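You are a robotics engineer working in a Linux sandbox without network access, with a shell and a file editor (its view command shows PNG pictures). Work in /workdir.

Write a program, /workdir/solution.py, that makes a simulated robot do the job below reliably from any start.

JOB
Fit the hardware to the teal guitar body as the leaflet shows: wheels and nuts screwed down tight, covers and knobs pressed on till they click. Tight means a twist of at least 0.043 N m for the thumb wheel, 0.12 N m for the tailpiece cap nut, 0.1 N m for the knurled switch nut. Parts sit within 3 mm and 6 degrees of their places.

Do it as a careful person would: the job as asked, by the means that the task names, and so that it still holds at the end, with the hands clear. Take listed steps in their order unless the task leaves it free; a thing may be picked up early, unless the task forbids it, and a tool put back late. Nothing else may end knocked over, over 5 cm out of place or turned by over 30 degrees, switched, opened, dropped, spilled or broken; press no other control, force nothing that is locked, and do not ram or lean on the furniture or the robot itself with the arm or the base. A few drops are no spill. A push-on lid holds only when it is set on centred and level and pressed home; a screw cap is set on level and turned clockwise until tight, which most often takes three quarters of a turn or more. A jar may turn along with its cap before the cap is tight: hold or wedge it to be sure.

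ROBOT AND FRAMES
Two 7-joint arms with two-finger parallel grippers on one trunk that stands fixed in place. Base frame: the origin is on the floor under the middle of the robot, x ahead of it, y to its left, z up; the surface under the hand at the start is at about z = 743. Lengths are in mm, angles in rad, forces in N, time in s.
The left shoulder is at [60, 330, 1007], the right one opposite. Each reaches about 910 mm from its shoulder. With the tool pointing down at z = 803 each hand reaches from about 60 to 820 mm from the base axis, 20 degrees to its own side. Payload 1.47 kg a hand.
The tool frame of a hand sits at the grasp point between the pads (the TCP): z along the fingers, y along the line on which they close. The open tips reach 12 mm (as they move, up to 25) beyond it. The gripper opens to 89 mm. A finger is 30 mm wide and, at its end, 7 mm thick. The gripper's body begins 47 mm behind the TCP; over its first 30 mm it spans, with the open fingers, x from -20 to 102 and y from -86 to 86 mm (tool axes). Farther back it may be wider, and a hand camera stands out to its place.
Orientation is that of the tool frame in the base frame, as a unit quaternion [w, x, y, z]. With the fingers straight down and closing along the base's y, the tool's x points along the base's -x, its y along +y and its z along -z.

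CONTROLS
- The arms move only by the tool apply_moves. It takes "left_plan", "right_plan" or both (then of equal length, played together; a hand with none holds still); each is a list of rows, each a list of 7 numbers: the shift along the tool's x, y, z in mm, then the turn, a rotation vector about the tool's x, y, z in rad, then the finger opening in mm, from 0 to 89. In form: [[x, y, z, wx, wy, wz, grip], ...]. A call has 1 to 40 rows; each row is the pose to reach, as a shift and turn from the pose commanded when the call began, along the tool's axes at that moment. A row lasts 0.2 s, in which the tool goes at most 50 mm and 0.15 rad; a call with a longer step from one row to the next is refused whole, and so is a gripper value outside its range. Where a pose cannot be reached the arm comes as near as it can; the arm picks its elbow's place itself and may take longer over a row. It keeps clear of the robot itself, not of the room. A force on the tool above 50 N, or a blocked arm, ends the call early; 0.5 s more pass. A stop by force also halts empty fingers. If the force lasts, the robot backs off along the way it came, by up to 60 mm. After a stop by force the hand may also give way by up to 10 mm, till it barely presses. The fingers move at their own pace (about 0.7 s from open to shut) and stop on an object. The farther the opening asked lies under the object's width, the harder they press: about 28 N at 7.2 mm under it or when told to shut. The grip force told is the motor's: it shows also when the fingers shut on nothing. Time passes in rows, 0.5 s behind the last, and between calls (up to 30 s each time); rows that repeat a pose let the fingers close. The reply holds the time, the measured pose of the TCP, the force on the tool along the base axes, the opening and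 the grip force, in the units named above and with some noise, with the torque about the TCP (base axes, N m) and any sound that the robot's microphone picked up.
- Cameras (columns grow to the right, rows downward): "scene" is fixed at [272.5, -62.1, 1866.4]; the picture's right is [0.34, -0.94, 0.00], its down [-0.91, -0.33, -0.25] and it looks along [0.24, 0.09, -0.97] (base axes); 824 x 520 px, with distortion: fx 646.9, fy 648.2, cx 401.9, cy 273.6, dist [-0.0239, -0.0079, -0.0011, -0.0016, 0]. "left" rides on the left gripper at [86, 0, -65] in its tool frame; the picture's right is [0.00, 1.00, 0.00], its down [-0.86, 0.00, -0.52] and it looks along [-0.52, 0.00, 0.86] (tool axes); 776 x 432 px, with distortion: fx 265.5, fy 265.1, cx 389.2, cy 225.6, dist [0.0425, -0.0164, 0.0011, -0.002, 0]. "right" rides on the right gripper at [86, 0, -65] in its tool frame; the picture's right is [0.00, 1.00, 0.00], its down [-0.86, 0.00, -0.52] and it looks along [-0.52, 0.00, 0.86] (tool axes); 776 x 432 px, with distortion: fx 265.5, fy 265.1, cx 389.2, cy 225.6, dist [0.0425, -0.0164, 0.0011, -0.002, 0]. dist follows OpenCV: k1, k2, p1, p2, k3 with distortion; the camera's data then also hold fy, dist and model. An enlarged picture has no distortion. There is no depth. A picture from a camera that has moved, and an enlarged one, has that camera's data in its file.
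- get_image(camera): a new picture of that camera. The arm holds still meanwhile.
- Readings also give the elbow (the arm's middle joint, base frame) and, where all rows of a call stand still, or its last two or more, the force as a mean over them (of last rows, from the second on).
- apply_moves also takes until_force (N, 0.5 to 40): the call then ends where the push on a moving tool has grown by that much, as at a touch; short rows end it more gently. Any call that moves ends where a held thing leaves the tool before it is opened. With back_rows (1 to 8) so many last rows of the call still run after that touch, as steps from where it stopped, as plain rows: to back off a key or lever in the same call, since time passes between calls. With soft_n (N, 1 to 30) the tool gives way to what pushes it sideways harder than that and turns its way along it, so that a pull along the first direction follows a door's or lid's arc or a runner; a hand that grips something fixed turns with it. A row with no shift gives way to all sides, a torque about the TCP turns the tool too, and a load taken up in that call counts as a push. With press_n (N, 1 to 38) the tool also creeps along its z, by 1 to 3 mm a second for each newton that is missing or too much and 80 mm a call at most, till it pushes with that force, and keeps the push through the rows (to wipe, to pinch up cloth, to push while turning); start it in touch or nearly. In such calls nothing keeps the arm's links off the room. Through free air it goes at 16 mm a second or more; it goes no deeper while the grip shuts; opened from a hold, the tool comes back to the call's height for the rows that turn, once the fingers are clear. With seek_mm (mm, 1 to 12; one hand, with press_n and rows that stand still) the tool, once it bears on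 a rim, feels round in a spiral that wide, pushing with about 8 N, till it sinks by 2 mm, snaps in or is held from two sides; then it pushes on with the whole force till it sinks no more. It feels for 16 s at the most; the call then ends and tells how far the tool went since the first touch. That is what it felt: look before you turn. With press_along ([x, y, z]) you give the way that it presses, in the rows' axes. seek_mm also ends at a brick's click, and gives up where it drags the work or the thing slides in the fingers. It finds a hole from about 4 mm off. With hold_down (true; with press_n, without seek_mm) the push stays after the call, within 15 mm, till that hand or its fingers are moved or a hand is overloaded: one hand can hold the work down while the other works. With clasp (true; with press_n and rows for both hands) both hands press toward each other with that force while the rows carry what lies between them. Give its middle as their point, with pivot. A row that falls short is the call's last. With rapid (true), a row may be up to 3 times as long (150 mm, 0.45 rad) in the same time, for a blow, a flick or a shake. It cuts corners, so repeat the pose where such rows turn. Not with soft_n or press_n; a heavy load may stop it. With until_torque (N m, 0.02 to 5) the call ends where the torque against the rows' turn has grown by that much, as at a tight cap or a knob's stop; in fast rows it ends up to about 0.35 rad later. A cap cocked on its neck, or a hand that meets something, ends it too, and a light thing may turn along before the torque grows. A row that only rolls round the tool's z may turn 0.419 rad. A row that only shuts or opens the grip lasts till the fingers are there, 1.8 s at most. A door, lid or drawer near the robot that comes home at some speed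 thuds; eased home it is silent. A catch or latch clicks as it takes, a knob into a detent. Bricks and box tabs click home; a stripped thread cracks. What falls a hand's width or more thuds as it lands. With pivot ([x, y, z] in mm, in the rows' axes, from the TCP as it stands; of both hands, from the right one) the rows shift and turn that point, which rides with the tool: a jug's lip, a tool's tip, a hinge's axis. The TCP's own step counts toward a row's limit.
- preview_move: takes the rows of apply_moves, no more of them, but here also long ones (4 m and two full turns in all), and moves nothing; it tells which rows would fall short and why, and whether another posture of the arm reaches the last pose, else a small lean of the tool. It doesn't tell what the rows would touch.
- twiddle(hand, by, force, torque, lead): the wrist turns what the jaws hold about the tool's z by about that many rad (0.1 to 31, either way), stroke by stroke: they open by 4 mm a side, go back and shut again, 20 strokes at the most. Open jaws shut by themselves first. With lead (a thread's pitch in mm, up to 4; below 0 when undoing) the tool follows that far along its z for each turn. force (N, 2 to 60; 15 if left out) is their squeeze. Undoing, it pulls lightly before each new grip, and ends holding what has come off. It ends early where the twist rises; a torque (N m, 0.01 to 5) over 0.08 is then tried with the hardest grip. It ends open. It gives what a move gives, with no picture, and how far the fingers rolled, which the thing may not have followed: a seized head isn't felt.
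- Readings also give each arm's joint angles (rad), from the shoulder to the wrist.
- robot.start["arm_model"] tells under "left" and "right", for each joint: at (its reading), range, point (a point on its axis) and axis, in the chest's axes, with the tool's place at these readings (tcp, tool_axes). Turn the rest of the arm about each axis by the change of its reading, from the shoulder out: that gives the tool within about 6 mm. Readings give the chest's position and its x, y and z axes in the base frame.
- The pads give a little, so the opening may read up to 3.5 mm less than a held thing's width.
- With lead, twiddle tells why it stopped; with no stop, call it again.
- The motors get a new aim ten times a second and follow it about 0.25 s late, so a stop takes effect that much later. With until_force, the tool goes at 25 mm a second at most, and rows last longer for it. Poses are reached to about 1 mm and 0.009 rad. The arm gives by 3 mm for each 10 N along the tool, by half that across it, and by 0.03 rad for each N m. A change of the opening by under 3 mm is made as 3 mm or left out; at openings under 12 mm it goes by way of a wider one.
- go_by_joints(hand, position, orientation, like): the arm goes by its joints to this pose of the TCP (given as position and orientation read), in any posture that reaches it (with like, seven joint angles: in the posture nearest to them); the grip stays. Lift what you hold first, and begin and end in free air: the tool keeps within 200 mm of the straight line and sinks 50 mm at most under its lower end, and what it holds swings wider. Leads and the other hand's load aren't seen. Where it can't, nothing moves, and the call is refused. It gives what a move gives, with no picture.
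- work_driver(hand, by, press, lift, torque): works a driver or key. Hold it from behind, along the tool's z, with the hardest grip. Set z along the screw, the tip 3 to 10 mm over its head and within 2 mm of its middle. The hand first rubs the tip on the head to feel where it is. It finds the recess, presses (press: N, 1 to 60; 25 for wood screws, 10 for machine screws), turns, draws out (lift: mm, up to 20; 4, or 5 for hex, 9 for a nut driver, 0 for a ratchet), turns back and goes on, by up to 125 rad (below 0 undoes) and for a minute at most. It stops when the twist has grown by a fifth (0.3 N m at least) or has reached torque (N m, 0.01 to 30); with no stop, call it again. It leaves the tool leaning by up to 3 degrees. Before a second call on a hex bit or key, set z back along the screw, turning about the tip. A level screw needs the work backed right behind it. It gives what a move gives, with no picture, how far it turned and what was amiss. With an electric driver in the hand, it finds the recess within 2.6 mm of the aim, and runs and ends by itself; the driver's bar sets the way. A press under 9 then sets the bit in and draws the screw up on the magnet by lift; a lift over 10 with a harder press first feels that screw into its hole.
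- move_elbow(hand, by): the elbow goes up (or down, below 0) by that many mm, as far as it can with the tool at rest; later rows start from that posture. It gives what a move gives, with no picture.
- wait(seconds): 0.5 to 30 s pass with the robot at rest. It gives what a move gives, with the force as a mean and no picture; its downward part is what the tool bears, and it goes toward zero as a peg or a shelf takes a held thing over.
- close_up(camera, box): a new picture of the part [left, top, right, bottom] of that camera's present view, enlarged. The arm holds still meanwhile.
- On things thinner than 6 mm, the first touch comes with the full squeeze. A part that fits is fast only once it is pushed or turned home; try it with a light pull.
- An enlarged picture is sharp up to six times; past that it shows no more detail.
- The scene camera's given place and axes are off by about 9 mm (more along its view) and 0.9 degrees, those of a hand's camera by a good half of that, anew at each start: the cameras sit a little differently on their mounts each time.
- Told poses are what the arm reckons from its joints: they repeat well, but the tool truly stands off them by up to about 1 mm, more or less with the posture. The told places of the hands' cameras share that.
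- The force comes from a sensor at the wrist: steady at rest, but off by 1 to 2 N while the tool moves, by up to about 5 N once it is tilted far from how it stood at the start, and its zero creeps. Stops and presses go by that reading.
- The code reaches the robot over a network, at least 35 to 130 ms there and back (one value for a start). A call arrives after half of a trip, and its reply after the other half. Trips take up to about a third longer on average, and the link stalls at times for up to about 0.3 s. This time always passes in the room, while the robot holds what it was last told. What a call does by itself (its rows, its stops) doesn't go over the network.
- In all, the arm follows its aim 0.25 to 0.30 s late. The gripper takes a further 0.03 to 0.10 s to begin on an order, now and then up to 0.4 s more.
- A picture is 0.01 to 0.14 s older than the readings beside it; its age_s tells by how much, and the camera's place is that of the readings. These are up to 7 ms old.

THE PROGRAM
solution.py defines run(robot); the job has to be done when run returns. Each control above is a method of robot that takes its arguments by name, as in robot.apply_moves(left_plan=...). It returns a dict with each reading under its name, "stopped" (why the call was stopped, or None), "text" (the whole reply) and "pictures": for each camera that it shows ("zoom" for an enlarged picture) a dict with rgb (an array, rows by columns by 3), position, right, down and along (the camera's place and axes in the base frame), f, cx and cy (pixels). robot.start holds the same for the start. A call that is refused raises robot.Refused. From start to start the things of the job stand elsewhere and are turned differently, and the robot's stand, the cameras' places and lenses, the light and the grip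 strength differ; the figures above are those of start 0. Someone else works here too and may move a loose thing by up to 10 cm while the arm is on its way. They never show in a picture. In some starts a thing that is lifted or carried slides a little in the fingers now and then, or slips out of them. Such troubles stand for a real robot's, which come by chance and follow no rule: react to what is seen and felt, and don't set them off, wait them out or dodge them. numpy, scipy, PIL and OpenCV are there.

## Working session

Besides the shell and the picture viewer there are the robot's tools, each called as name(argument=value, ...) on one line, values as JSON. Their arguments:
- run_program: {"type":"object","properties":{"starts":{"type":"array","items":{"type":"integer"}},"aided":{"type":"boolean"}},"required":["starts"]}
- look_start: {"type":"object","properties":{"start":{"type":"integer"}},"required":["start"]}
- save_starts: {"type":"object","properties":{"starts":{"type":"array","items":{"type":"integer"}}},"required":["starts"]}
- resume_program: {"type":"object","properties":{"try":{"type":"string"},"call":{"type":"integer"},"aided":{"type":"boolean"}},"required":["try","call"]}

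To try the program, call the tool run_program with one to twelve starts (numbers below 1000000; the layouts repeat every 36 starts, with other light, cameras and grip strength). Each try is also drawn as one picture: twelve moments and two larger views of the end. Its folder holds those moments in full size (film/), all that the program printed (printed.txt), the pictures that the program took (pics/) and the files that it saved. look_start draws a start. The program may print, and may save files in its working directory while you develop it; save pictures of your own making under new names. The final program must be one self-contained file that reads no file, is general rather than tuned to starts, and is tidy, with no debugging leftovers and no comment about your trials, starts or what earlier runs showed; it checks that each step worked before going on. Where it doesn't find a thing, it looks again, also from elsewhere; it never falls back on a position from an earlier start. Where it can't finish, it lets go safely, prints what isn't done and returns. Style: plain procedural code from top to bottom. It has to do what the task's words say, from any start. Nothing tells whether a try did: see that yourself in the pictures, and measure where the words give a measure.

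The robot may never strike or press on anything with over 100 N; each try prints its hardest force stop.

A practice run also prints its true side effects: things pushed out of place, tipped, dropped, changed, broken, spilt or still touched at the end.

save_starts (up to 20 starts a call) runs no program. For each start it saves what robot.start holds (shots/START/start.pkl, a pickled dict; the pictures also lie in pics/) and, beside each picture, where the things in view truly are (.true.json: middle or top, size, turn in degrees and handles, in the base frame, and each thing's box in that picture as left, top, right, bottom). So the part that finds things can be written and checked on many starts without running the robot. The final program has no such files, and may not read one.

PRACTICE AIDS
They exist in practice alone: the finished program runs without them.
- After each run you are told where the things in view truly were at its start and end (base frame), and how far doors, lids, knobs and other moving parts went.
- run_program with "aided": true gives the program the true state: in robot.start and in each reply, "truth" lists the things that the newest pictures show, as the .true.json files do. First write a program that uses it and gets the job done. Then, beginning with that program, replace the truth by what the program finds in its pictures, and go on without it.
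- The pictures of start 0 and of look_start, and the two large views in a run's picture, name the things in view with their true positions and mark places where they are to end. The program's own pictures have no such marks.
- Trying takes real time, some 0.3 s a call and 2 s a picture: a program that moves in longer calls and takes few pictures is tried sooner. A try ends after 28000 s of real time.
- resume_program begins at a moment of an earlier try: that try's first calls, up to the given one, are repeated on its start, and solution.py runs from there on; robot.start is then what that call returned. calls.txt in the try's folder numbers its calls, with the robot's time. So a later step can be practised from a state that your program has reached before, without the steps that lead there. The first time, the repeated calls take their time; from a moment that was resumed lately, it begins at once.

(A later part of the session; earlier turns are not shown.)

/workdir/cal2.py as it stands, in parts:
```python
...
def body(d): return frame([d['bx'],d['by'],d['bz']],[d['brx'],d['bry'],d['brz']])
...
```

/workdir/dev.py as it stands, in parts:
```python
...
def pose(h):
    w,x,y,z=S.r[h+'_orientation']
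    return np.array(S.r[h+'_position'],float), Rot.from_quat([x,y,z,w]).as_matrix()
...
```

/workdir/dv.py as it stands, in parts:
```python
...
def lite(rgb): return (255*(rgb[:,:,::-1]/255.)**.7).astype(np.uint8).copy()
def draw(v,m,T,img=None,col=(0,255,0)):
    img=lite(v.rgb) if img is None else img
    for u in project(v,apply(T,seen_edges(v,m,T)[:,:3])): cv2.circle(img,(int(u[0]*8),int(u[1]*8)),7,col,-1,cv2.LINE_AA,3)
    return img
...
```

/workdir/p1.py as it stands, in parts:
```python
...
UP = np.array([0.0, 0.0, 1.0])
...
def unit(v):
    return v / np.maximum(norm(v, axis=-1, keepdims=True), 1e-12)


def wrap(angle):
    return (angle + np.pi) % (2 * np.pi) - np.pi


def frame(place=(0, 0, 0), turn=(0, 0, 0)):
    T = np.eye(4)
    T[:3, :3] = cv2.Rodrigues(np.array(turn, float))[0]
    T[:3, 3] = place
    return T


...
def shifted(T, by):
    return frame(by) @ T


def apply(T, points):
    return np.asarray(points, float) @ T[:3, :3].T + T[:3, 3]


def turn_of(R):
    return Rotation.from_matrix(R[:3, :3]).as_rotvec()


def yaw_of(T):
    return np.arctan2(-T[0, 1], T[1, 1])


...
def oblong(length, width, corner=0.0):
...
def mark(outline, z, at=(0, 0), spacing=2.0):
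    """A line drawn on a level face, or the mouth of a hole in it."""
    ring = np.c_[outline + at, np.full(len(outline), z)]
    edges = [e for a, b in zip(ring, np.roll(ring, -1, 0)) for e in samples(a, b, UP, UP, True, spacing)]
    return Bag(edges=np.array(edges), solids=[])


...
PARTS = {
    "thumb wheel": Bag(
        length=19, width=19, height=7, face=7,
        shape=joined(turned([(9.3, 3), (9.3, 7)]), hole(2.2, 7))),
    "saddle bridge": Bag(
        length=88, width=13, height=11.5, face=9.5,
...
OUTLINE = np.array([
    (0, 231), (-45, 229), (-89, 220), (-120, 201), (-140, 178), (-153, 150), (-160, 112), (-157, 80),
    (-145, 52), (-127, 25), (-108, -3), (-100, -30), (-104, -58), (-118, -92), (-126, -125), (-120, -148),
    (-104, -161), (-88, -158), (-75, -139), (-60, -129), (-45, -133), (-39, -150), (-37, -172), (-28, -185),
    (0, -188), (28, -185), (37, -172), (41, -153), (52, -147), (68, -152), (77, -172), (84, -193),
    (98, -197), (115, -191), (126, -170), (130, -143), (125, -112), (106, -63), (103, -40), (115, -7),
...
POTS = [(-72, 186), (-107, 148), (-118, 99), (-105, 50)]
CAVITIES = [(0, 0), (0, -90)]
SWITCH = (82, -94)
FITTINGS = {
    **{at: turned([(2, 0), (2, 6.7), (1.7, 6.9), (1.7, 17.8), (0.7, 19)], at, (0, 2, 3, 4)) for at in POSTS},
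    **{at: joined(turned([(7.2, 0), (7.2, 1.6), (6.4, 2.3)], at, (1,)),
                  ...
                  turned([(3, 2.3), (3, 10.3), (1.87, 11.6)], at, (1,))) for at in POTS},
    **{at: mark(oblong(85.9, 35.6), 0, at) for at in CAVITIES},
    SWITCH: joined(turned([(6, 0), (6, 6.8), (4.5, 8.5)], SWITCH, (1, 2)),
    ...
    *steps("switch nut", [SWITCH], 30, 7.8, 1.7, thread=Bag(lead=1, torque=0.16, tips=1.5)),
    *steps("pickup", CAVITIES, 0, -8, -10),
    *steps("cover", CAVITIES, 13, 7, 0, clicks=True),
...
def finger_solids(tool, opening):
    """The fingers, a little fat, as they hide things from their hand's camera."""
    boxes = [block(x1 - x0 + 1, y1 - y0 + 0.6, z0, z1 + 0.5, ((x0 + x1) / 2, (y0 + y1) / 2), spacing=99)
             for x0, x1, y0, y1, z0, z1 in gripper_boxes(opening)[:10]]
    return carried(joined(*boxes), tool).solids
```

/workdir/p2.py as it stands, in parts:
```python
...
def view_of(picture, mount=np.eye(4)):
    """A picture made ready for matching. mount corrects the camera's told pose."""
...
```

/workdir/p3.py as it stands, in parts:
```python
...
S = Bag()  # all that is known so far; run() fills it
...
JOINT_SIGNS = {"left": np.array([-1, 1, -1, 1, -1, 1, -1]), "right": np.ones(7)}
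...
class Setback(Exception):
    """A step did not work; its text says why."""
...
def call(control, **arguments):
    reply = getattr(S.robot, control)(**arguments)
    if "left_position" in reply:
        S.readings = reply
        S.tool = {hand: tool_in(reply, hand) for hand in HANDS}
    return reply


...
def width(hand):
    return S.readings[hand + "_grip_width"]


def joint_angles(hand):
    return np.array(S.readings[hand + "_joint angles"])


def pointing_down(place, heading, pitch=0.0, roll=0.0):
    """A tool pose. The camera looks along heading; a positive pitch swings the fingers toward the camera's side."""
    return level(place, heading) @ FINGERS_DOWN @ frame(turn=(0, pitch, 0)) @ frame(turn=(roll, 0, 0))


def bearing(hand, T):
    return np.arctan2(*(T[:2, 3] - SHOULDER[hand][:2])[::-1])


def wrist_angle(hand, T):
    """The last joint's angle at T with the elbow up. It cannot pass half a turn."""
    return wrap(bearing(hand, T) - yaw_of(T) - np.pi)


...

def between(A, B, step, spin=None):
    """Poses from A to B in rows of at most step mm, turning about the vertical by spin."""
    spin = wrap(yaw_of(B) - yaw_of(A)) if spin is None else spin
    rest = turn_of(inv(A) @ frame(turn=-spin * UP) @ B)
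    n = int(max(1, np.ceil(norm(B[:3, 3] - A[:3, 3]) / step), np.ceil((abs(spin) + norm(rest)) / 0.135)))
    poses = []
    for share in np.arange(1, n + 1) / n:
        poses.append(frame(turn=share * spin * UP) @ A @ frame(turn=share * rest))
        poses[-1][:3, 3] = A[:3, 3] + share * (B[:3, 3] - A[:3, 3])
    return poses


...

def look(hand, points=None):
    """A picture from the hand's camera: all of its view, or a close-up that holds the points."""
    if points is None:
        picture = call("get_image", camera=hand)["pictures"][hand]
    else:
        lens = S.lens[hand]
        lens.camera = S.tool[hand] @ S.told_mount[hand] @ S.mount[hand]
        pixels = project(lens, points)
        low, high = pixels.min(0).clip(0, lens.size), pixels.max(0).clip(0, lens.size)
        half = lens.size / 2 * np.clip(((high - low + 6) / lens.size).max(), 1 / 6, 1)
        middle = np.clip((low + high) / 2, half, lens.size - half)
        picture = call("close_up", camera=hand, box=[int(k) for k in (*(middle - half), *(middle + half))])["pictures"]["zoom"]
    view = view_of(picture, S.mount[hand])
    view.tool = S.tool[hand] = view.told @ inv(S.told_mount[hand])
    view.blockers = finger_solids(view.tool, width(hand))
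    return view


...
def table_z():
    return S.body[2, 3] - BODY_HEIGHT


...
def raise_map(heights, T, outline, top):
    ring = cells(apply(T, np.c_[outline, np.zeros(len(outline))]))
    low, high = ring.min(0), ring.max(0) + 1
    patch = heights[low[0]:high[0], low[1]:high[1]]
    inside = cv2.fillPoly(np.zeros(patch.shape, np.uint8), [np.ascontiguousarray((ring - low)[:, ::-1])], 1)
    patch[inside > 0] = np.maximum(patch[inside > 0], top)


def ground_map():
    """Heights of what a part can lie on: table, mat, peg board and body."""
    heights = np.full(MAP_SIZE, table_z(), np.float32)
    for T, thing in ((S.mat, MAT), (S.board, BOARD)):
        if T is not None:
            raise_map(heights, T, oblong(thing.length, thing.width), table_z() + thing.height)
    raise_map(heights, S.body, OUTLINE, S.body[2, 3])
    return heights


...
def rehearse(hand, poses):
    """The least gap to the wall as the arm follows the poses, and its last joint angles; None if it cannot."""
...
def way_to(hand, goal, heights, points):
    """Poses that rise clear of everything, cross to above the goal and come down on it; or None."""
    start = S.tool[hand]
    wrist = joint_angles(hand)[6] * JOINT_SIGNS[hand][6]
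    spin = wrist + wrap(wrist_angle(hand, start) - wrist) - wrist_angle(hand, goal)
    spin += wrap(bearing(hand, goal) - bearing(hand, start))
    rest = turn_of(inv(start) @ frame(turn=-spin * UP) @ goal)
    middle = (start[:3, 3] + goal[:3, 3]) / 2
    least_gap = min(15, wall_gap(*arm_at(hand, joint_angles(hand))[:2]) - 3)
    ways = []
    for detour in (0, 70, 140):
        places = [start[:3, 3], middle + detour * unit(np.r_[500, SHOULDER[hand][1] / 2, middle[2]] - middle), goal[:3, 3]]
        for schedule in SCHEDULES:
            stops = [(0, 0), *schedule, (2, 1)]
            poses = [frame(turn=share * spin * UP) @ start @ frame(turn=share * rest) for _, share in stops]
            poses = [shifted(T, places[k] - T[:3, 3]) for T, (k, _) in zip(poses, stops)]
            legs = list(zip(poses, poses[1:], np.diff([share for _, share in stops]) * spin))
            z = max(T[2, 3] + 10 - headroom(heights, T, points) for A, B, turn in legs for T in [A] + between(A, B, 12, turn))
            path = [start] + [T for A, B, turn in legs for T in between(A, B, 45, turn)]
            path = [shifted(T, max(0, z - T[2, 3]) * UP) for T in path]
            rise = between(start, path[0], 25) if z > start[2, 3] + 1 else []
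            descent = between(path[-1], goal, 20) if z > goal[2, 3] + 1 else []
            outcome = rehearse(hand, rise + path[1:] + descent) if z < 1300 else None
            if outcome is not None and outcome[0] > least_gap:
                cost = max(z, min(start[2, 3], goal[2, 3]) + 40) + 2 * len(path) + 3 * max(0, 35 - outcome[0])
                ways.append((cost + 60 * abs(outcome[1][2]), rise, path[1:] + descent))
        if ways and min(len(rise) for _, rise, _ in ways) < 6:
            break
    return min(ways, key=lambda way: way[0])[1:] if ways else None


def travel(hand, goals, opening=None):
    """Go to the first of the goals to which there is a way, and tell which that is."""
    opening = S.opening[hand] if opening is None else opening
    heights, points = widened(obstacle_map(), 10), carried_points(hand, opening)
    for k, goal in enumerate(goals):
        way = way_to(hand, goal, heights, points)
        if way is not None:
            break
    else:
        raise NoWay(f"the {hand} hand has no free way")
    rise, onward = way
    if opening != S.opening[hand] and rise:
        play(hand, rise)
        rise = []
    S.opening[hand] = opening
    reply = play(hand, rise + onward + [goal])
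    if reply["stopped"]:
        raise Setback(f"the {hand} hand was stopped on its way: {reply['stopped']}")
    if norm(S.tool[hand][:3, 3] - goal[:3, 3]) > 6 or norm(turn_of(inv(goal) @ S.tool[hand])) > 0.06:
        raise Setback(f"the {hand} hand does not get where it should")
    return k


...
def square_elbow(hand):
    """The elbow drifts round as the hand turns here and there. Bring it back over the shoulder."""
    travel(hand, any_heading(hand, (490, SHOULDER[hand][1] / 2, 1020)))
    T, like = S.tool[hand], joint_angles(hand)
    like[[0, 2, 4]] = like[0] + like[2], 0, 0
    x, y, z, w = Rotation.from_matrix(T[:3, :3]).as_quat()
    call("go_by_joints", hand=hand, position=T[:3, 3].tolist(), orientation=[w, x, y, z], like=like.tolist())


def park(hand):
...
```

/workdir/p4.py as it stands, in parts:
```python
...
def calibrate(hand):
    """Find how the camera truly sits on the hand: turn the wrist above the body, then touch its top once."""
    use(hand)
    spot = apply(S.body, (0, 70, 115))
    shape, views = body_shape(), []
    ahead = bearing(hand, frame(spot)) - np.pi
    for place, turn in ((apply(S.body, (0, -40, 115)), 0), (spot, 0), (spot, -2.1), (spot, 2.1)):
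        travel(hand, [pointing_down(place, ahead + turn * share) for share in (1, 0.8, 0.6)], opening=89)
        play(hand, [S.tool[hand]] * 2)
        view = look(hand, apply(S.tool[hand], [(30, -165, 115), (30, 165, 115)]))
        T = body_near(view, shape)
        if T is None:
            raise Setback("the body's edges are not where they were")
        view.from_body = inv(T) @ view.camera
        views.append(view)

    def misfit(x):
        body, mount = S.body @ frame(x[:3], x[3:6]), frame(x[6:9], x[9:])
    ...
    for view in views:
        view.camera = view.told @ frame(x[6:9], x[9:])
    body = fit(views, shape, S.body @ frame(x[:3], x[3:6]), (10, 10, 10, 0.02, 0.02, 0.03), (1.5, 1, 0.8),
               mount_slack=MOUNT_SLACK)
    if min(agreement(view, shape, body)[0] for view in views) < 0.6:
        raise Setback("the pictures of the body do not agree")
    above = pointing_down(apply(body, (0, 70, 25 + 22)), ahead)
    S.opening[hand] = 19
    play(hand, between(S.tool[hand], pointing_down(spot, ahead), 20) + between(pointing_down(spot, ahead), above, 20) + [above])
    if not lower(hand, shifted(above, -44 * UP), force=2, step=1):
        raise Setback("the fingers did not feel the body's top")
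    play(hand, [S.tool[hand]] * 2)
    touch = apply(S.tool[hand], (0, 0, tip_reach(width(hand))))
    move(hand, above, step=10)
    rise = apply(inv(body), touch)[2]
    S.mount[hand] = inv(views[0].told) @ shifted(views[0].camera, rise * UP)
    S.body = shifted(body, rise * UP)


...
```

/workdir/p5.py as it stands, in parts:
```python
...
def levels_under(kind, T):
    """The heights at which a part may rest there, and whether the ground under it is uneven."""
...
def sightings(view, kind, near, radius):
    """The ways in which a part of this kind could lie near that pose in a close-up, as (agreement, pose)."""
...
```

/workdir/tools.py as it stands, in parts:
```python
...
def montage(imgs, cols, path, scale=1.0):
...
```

run_program(starts=[0], aided=true)

```text
start 0: the program ran to its end; ended at 162 s after 109 calls; force stops 0; side effects: none; picture: runs/022_start0/film.png
truly, at the start (base frame, mm): saddle bridge middle [675.0, 356.0, 746.0], turned -106.0 degrees; tailpiece middle [629.0, 266.0, 746.0], turned -143.0 degrees; switch ring middle [543.0, 283.0, 756.0], turned -97.0 degrees; soapbar pickup middle [354.0, -321.0, 751.0], turned -94.0 degrees; soapbar pickup middle [491.0, -335.0, 751.0], turned -102.0 degrees; knurled switch nut middle [537.0, 233.0, 756.0], turned -97.0 degrees; soapbar cover middle [556.0, 380.0, 747.0], turned -77.0 degrees; thumb wheel middle [697.0, 200.0, 743.0], turned 56.0 degrees; tailpiece cap nut middle [391.0, 240.0, 747.0], turned 170.0 degrees; soapbar cover middle [678.0, -356.0, 747.0], turned -79.0 degrees; thumb wheel middle [297.0, -65.0, 743.0], turned -63.0 degrees; tailpiece cap nut middle [759.0, 183.0, 747.0], turned 177.0 degrees; gold knob middle [434.0, 370.0, 747.0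], turned 65.0 degrees; black knob middle [383.0, 291.0, 747.0], turned -74.0 degrees; gold knob middle [333.0, 271.0, 747.0], turned -149.0 degrees; black knob middle [322.0, 335.0, 747.0], turned 23.0 degrees
truly, at the end (base frame, mm): saddle bridge middle [675.0, 356.0, 746.0], turned -106.0 degrees; tailpiece middle [629.0, 266.0, 746.0], turned -143.0 degrees; switch ring middle [543.0, 283.0, 756.0], turned -97.0 degrees; soapbar pickup middle [354.0, -321.0, 751.0], turned -94.0 degrees; soapbar pickup middle [491.0, -335.0, 751.0], turned -102.0 degrees; knurled switch nut middle [537.0, 233.0, 756.0], turned -97.0 degrees; soapbar cover middle [556.0, 380.0, 747.0], turned -77.0 degrees; thumb wheel middle [697.0, 200.0, 743.0], turned 56.0 degrees; tailpiece cap nut middle [391.0, 240.0, 747.0], turned 170.0 degrees; soapbar cover middle [678.0, -356.0, 747.0], turned -79.0 degrees; thumb wheel middle [297.0, -65.0, 743.0], turned -63.0 degrees; tailpiece cap nut middle [759.0, 183.0, 747.0], turned 177.0 degrees; gold knob middle [434.0, 370.0, 747.0], turned 65.0 degrees; black knob middle [383.0, 291.0, 747.0], turned -74.0 degrees; gold knob middle [333.0, 271.0, 747.0], turned -149.0 degrees; black knob middle [322.0, 335.0, 747.0], turned 23.0 degrees
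([1.1, 0.4, 0.1], [-1, -2, 1])
ax 0 d 0.5 n 1 [[0.6, 0.4], [1.1, 0.4], [1.6, 0.4], [1.1, 0.4]] [-1, -2, 1]
ax 0 d 1 n 1 [[0.9, 0.6], [1.1, 0.4], [0.9, 0.0], [1.0, 0.5]] [-1, -2, 1]
ax 0 d 2 n 1 [[1.2, 0.2], [0.8, 0.3], [0.6, 0.6], [1.0, 0.0]] [-1, -2, 1]
ax 0 d 1 n 5 [[0.8, 0.5], [0.8, -0.1], [0.5, 0.8], [0.7, 0.0]] [-1, -2, 1]
ax 0 d 2 n 10 [[0.5, 0.7], [0.8, 0.0], [0.5, 0.2], [0.4, 0.9]] [-1, -2, 1]
ax 0 d 5 n 2 [[0.8, 0.4], [0.9, 1.0], [0.9, 0.3], [1.0, 0.6]] [-1, -2, 1]
ax 1 d 0.5 n 1 [[1.0, 0.2], [1.0, 0.7], [1.0, 1.2], [1.0, 0.7]] [-1, -2, 1]
ax 1 d 1 n 1 [[0.6, 0.4], [0.9, 0.5], [1.2, 0.4], [0.8, 0.7]] [-1, -2, 1]
ax 1 d 2 n 1 [[1.1, 0.7], [0.5, 0.1], [1.4, 0.2], [0.7, 0.4]] [-1, -2, 1]
ax 1 d 1 n 5 [[1.1, 0.7], [0.6, 0.3], [0.9, 0.2], [0.3, 0.2]] [-1, -2, 1]
ax 1 d 2 n 10 [[0.9, 0.4], [0.5, 0.3], [1.3, 0.2], [0.6, 0.3]] [-1, -2, 1]
ax 1 d 5 n 2 [[0.4, 0.4], [0.7, 0.7], [0.5, 0.0], [0.6, 0.7]] [-1, -2, 1]
desc 0 [([-0.0, -0.0], [0.3, 0.5, 0.4]), ([-0.0, 0.0], [0.7, 0.8, 0.5]), ([0.0, 0.0], [0.6, 0.9, 0.3]), ([0.0, 0.0], [0.7, 0.9, 0.7]), ([0.0, -0.0], [0.9, 0.5, 0.3])] [-1, -2, 1]
desc 0.5 [([0.4, -0.3], [0.5, 0.8, 1.0]), ([-0.4, -0.3], [0.9, 0.2, 0.5]), ([-0.1, -0.5], [1.0, 0.8, 0.3]), ([-0.5, -0.1], [0.5, 0.3, -0.1]), ([0.5, -0.2], [1.0, 0.8, 0.5])] [-1, -2, 1]
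desc 1 [([0.4, -0.9], [0.9, 0.4, -0.1]), ([1.0, 0.0], [0.8, 0.6, 0.1]), ([0.6, -0.8], [0.7, 0.6, 0.4]), ([1.0, 0.2], [0.5, 0.5, 0.5]), ([-0.1, -1.0], [0.6, 0.8, 0.1])] [-1, -2, 1]
desc 2 [([0.9, 1.8], [0.3, 0.5, 0.1]), ([1.3, -1.5], [0.6, 0.3, -0.3]), ([-1.9, -0.5], [0.5, 0.1, 0.3]), ([-0.6, 1.9], [1.0, 0.8, 0.5]), ([-1.8, 0.9], [1.2, 0.5, 0.4])] [-1, -2, 1]
up-lat 1 [([1.0, 0.2], [0.6, 0.4, 0.4]), ([0.7, 0.7], [0.9, -0.0, 0.4]), ([-0.5, -0.9], [0.8, 0.6, 0.1]), ([-0.6, -0.8], [0.7, -0.1, -0.1]), ([-0.7, -0.7], [1.2, 0.5, 0.6])] [-1, -2, 1]
up-lat 2 [([-1.5, 1.3], [1.1, 0.6, 0.4]), ([2.0, -0.0], [0.8, -0.1, 0.8]), ([2.0, -0.2], [1.3, 0.5, 0.3]), ([-0.8, -1.8], [0.9, 0.3, 0.3]), ([-1.2, -1.6], [1.1, 0.3, 0.4])] [-1, -2, 1]
```

```bash
cd /workdir && cat > ld.py <<'EOF'
for f in ('p1','p2','p3','p4','p5','p6','p7','p9','dv'): exec(open(f+'.py').read())
def load(run):
    return {p['n']:p for p in pickle.load(open(f'runs/{run}/log.pkl','rb'))}
def get(L,n):
    p=dict(L[n]); S.__dict__.update(pickle.loads(p['S'])); p['rgb']=cv2.imdecode(p['rgb'],1); h=p['hand']
    if h=='scene': return view_of(p),h
    v=view_of(p,p['mount']); v.tool=S.tool[h]=v.told@inv(S.told_mount[h]); v.blockers=finger_solids(v.tool,width(h)); return v,h
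def fmt(T): return f"{np.round(T[:3,3],2).tolist()} {np.round(turn_of(T),3).tolist()}"
EOF
cat > t9.py <<'EOF'
exec(open('ld.py').read())
L=load('020_start0'); ims=[]
for n in (170,173):
    v,h=get(L,n); part=min(S.loose,key=lambda p:norm(p.pose[:2,3]-(697,200)))
    F=sightings(v,part.kind,part.pose,7); print(n,fmt(part.pose),[(round(s,2),fmt(T)) for s,T in F],levels_under(part.kind,part.pose))
    ims+= [lite(v.rgb),draw(v,PARTS[part.kind].shape,max(F,key=lambda o:o[0])[1] if F else part.pose)]
montage(ims,2,'tmp/a.png',.8)
EOF
python3 t9.py
```

```text
170 [698.64, 199.7, 740.56] [-0.0, 0.0, -0.0] [(0.94, '[696.53, 200.27, 740.08] [-0.0, 0.0, 0.0]')] ([739.812744140625], False)
173 [696.53, 200.27, 740.08] [-0.0, 0.0, 0.0] [] ([739.812744140625], False)
```

View /workdir/tmp/a.png

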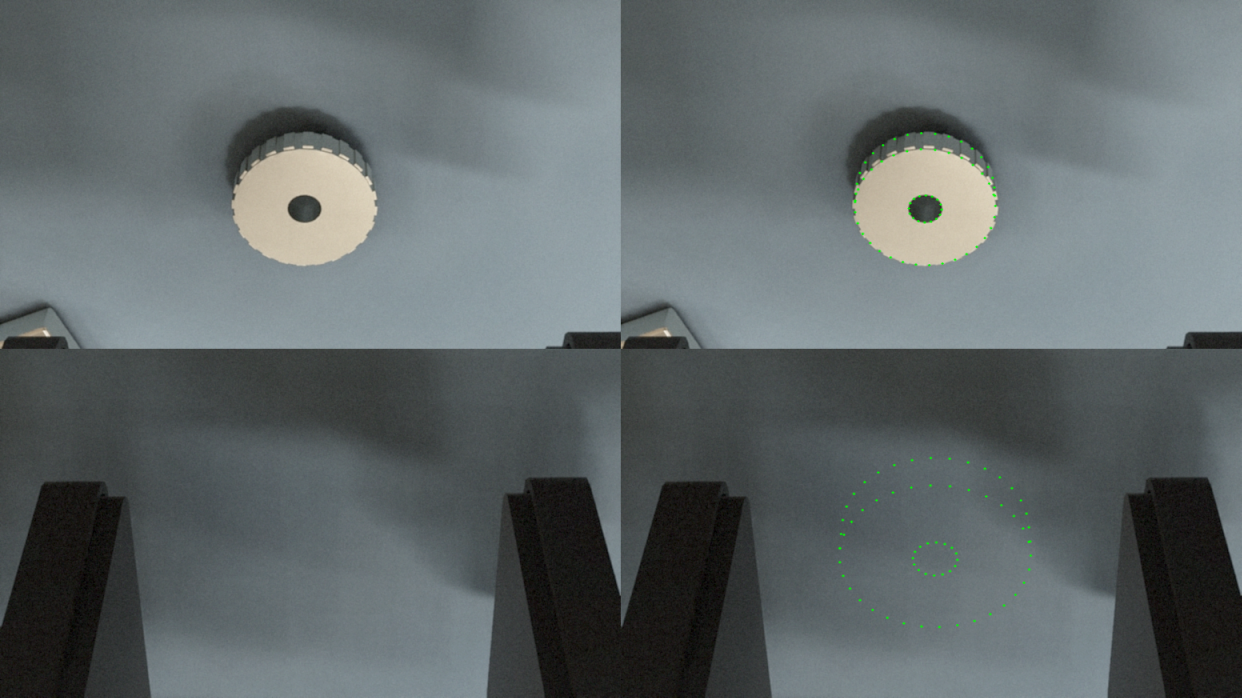

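```bash
cd /workdir
python3 - <<'EOF'
import re
s=open('p3.py').read()
a=s.index('def between('); b=s.index('def look(')
s=s[:a]+'''def spin_to(hand, start, goal):
    """The hand's turn about the vertical from where it is to the goal, the way round that the wrist allows."""
    wrist = joint_angles(hand)[6] * JOINT_SIGNS[hand][6]
    spin = wrist + wrap(wrist_angle(hand, start) - wrist) - wrist_angle(hand, goal)
    return spin + wrap(bearing(hand, goal) - bearing(hand, start))


def between(A, B, step, spin=None):
    """Poses from A to B in rows of at most step mm, turning about the vertical by spin."""
    spin = wrap(yaw_of(B) - yaw_of(A)) if spin is None else spin
    rest = turn_of(inv(A) @ frame(turn=-spin * UP) @ B)
    n = int(max(1, np.ceil(norm(B[:3, 3] - A[:3, 3]) / step), np.ceil((abs(spin) + norm(rest)) / 0.135)))
    poses = []
    for share in np.arange(1, n + 1) / n:
        poses.append(frame(turn=share * spin * UP) @ A @ frame(turn=share * rest))
        poses[-1][:3, 3] = A[:3, 3] + share * (B[:3, 3] - A[:3, 3])
    return poses


def play(hand, poses, **options):
    """Take the tool through the poses. Returns the last reply; it ends at the first stop.

    Rows count from the pose last commanded, which the robot does not tell: S.aimed keeps track of it.
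    """
    origin = S.aimed[hand]
    for first in range(0, len(poses), 40):
        steps = [inv(origin) @ T for T in poses[first:first + 40]]
        rows = [[*map(float, T[:3, 3]), *map(float, turn_of(T)), float(S.opening[hand])] for T in steps]
        reply = call("apply_moves", **{hand + "_plan": rows}, **options)
        if reply["stopped"]:
            break
        origin = origin @ steps[-1]
    miss = inv(origin) @ S.tool[hand]
    if options and (reply["stopped"] or "press_n" in options):
        way = unit(steps[-1][:3, 3] if reply["stopped"] else np.array(options.get("press_along", UP)))
        S.aimed[hand] = origin @ frame(way * (way @ miss[:3, 3]))
    elif reply["stopped"] or norm(miss[:3, 3]) > 4 or norm(turn_of(miss)) > 0.04:
        S.aimed[hand] = S.tool[hand]
    else:
        share = 0 if options else 0.3 if norm(origin[:3, 3] - S.aimed[hand][:3, 3]) < 60 else 0.7
        S.aimed[hand] = origin @ frame(share * miss[:3, 3], share * turn_of(miss))
    return reply


def move(hand, goal, step=40, rest=0, **options):
    start = S.aimed[hand]
    return play(hand, between(start, goal, step, spin_to(hand, start, goal)) + [goal] * rest, **options)


def rise(hand, by, step=8):
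    return move(hand, shifted(S.aimed[hand], by * UP), step)


def pause(hand):
    play(hand, [S.aimed[hand]] * 2)


def settle_on(hand, goal, within=0.8):
    """Bring the tool to rest at the goal, a short way off. The arm skips tiny steps, so it hops to mend a miss."""
    poses = between(S.aimed[hand], goal, 12, spin_to(hand, S.aimed[hand], goal))
    for _ in range(4):
        if play(hand, poses + [goal])["stopped"]:
            raise Setback(f"the {hand} hand was stopped: {S.readings['stopped']}")
        miss = inv(goal) @ S.tool[hand]
        if norm(miss[:2, 3]) < within and norm(turn_of(miss)) < 0.012:
            return
        poses = between(S.aimed[hand], shifted(goal, 2 * UP), 12) + [goal]
    if norm(miss[:3, 3]) > 3 or norm(turn_of(miss)) > 0.04:
        raise Setback(f"the {hand} hand does not get where it should")


def set_opening(hand, opening):
    if opening != S.opening[hand]:
        S.opening[hand] = opening
        play(hand, [S.aimed[hand]], until_force=40)


def lower(hand, by, force=3.0, step=2):
    """Go straight down, but stop at a touch. Tells whether there was one."""
    return move(hand, shifted(S.aimed[hand], -by * UP), step, until_force=force)["stopped"] is not None


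'''+s[b:]
s=s.replace('''    start = S.tool[hand]
    wrist = joint_angles(hand)[6] * JOINT_SIGNS[hand][6]
    spin = wrist + wrap(wrist_angle(hand, start) - wrist) - wrist_angle(hand, goal)
    spin += wrap(bearing(hand, goal) - bearing(hand, start))
''','''    start = S.aimed[hand]
    spin = spin_to(hand, start, goal)
''')
s=s.replace('''            rise = between(start, path[0], 25)''','''            ascent = between(start, path[0], 25)''').replace('rehearse(hand, rise + path','rehearse(hand, ascent + path').replace('[1][2]), rise, path','[1][2]), ascent, path').replace('min(len(rise) for _, rise, _ in ways)','min(len(ascent) for _, ascent, _ in ways)')
s=s.replace('''    rise, onward = way
    if opening != S.opening[hand] and rise:
        play(hand, rise)
        rise = []
    S.opening[hand] = opening
    reply = play(hand, rise + onward + [goal])
''','''    ascent, onward = way
    if opening != S.opening[hand] and ascent:
        play(hand, ascent)
        ascent = []
    S.opening[hand] = opening
    reply = play(hand, ascent + onward + [goal] * 2)
''')
s=s.replace('''like=like.tolist())
''','''like=like.tolist())
    S.aimed[hand] = S.tool[hand]
''')
s=s.replace("play(hand, [S.aimed[hand]], until_force=40)","pause(hand, 1)")
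s=s.replace('''def pause(hand):
    play(hand, [S.aimed[hand]] * 2)''','''def pause(hand, rows=2):
    aimed = S.aimed[hand]
    if not play(hand, [aimed] * rows)["stopped"]:
        S.aimed[hand] = aimed''')
s=s.replace('''    raise_map(heights, S.body, OUTLINE, S.body[2, 3])
    return heights
''','''    floor = heights.copy()
    raise_map(heights, S.body, OUTLINE, S.body[2, 3])
    for at in CAVITIES:
        raise_map(floor, S.body, oblong(*CAVITY) + at, S.body[2, 3] - CAVITY_DEPTH)
    return np.where(floor > table_z() + 20, floor, heights)
''')
open('p3.py','w').write(s)
s=open('p1.py').read()
s=s.replace('''CAVITIES = [(0, 0), (0, -90)]
''','''CAVITIES = [(0, 0), (0, -90)]
CAVITY, CAVITY_DEPTH = (85.9, 35.6), 10
''').replace('mark(oblong(85.9, 35.6), 0, at)','mark(oblong(*CAVITY), 0, at)').replace('CAVITIES, 0, -8, -10)','CAVITIES, 0, -8, -CAVITY_DEPTH)')
s=s.replace('''SWITCH = (82, -94)
''','''SWITCH = (82, -94)
CLEARING = (45, 172)  # a bare stretch of the top, where a part can be laid aside
''')
open('p1.py','w').write(s)
s=open('p4.py').read()
s=s.replace('''        play(hand, [S.tool[hand]] * 2)
        view = look(hand, apply''','''        view = look(hand, apply''')
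s=s.replace('''    play(hand, between(S.tool[hand], pointing_down(spot, ahead), 20) + between(pointing_down(spot, ahead), above, 20) + [above])
    if not lower(hand, shifted(above, -44 * UP), force=2, step=1):
        raise Setback("the fingers did not feel the body's top")
    play(hand, [S.tool[hand]] * 2)
''','''    move(hand, pointing_down(spot, ahead), step=20)
    move(hand, above, step=20, rest=1)
    if not lower(hand, 44, force=2, step=1):
        raise Setback("the fingers did not feel the body's top")
    pause(hand)
''').replace('''    rise = apply(inv(body), touch)[2]
    S.mount[hand] = inv(views[0].told) @ shifted(views[0].camera, rise * UP)
    S.body = shifted(body, rise * UP)''','''    higher = apply(inv(body), touch)[2] * UP
    S.mount[hand] = inv(views[0].told) @ shifted(views[0].camera, higher)
    S.body = shifted(body, higher)''')
open('p4.py','w').write(s)
EOF
grep -n "S.tool\[hand\]\]" p*.py; grep -n "'F'" runs/0*/printed.txt | head -3; grep -h "calibrate" runs/020_start1/trace.txt | cut -c1-250 | head -30
```

```text
p5.py:136:    play(hand, [S.tool[hand]] * 2)
p6.py:115:    play(hand, [S.tool[hand]] * 2)
p6.py:195:        play(hand, [S.tool[hand]] * 2)
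p6.py:208:        play(hand, [S.tool[hand]])
p6.py:239:        reply = play(hand, [S.tool[hand]] * 6, press_n=force, press_along=[float(k) for k in -S.tool[hand][2, :3]])
p7.py:18:            play(hand, [S.tool[hand]] * 2)
1 5.1 apply_m l travel<park<use<calibrate [425.3, 312.5, 1230.4] F [-0.2, -0.2, -0.4] M [0.03, -0.03, 0.0] w 88.8 j3/7 0.063 -0.49 gap 24 
2 6.8 apply_m l travel<park<use<calibrate [430.0, 330.4, 1270.4] F [-0.2, -0.4, -0.2] M [0.06, -0.03, 0.0] w 88.8 j3/7 0.079 -0.014 gap 23 
3 11.6 apply_m r travel<calibrate<go [454.7, -142.9, 998.1] F [0.7, 0.1, 0.1] M [-0.02, 0.11, 0.01] w 88.8 j3/7 -0.22 -0.108 gap 23 
4 13.1 apply_m r travel<calibrate<go [490.2, -162.0, 887.8] F [-0.5, -0.5, 0.7] M [0.09, -0.08, 0.01] w 88.8 j3/7 -0.253 -0.222 gap 23 
5 14.2 apply_m r calibrate<go [490.1, -162.0, 887.9] F [-0.2, -0.2, 0.1] M [0.04, -0.03, 0.01] w 88.8 j3/7 -0.253 -0.222 gap 23 
6 close_up right look<calibrate<go
7 16.2 apply_m r travel<calibrate<go [490.4, -50.8, 887.9] F [-0.2, -0.2, 0.5] M [0.03, -0.03, 0.0] w 88.8 j3/7 -0.232 -0.049 gap 23 
8 17.3 apply_m r calibrate<go [490.6, -51.1, 887.9] F [-0.3, 0.2, 0.6] M [-0.04, -0.05, 0.0] w 88.8 j3/7 -0.232 -0.049 gap 23 
9 close_up right look<calibrate<go
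10 21.8 apply_m r travel<calibrate<go [491.1, -51.1, 888.3] F [-0.3, -0.3, 0.1] M [0.04, -0.04, 0.01] w 88.8 j3/7 -0.417 2.009 gap 23 
11 22.9 apply_m r calibrate<go [491.1, -51.2, 888.3] F [-0.2, -0.2, 0.3] M [0.03, -0.03, 0.01] w 88.8 j3/7 -0.417 2.007 gap 23 
12 close_up right look<calibrate<go
13 27.9 apply_m r travel<calibrate<go [490.5, -52.1, 887.5] F [-0.2, -0.2, 0.4] M [0.04, -0.04, 0.02] w 88.8 j3/7 -0.133 -0.557 gap 23 
14 31.2 apply_m r travel<calibrate<go [489.3, -51.7, 888.2] F [-0.3, 0.1, 0.0] M [-0.01, -0.03, 0.0] w 88.8 j3/7 -0.017 -2.103 gap 23 
15 32.3 apply_m r calibrate<go [489.3, -51.7, 888.2] F [-0.2, -0.1, 0.3] M [0.0, -0.02, 0.01] w 88.8 j3/7 -0.017 -2.103 gap 23 
16 close_up right look<calibrate<go
17 37.3 apply_m r calibrate<go [489.4, -50.4, 821.9] F [0.0, 0.2, 0.7] M [-0.01, -0.01, 0.01] w 18.4 j3/7 -0.213 -0.072 gap 23 
18 38.2 apply_m r calibrate<go [489.2, -50.6, 821.6] F [0.2, -0.1, 0.3] M [0.01, 0.02, 0.02] w 18.4 j3/7 -0.213 -0.072 gap 23 
19 41.5 apply_m r lower<calibrate<go [490.1, -51.0, 810.1] F [-0.3, -0.2, 0.3] M [0.04, -0.05, 0.01] w 18.4 j3/7 -0.206 -0.086 gap 23 stopped in row 13 (right hand): the force on the tool changed by as much as was asked; the commanded pose now lies o
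20 42.6 apply_m r calibrate<go [490.1, -51.0, 810.1] F [-0.3, -0.3, 0.2] M [0.04, -0.04, 0.01] w 18.4 j3/7 -0.206 -0.086 gap 23 
21 43.7 apply_m r calibrate<go [489.5, -50.7, 821.2] F [0.0, 0.0, 0.1] M [0.0, 0.0, 0.0] w 18.4 j3/7 -0.213 -0.059 gap 23 
93 87.3 apply_m r travel<park<use<calibrate [433.3, -330.0, 1271.3] F [0.1, -0.1, -0.1] M [0.01, 0.0, 0.0] w 88.8 j3/7 -0.466 0.052 gap 23 
94 91.1 apply_m l travel<calibrate<go [489.5, -161.0, 899.9] F [0.1, -0.2, 0.2] M [0.04, 0.0, 0.0] w 88.8 j3/7 0.459 0.293 gap 195 
95 92.2 apply_m l calibrate<go [489.8, -160.9, 900.2] F [-0.4, -0.1, -0.1] M [0.02, -0.06, 0.0] w 88.8 j3/7 0.457 0.293 gap 195 
96 close_up left look<calibrate<go
97 94.2 apply_m l travel<calibrate<go [488.3, -51.4, 900.1] F [-0.1, 0.0, 0.2] M [0.01, -0.02, 0.0] w 88.8 j3/7 0.485 0.15 gap 118 
98 95.2 apply_m l calibrate<go [488.4, -51.7, 900.2] F [-0.2, -0.1, 0.2] M [0.02, -0.02, -0.01] w 88.8 j3/7 0.485 0.152 gap 118 
99 close_up left look<calibrate<go
100 99.6 apply_m l travel<calibrate<go [488.6, -52.4, 900.0] F [-0.2, -0.1, 0.2] M [0.01, -0.03, -0.01] w 88.8 j3/7 0.857 -1.796 gap 94 
101 100.8 apply_m l calibrate<go [488.7, -52.4, 900.2] F [0.0, -0.1, 0.1] M [0.02, 0.01, -0.01] w 88.8 j3/7 0.855 -1.794 gap 94 
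```

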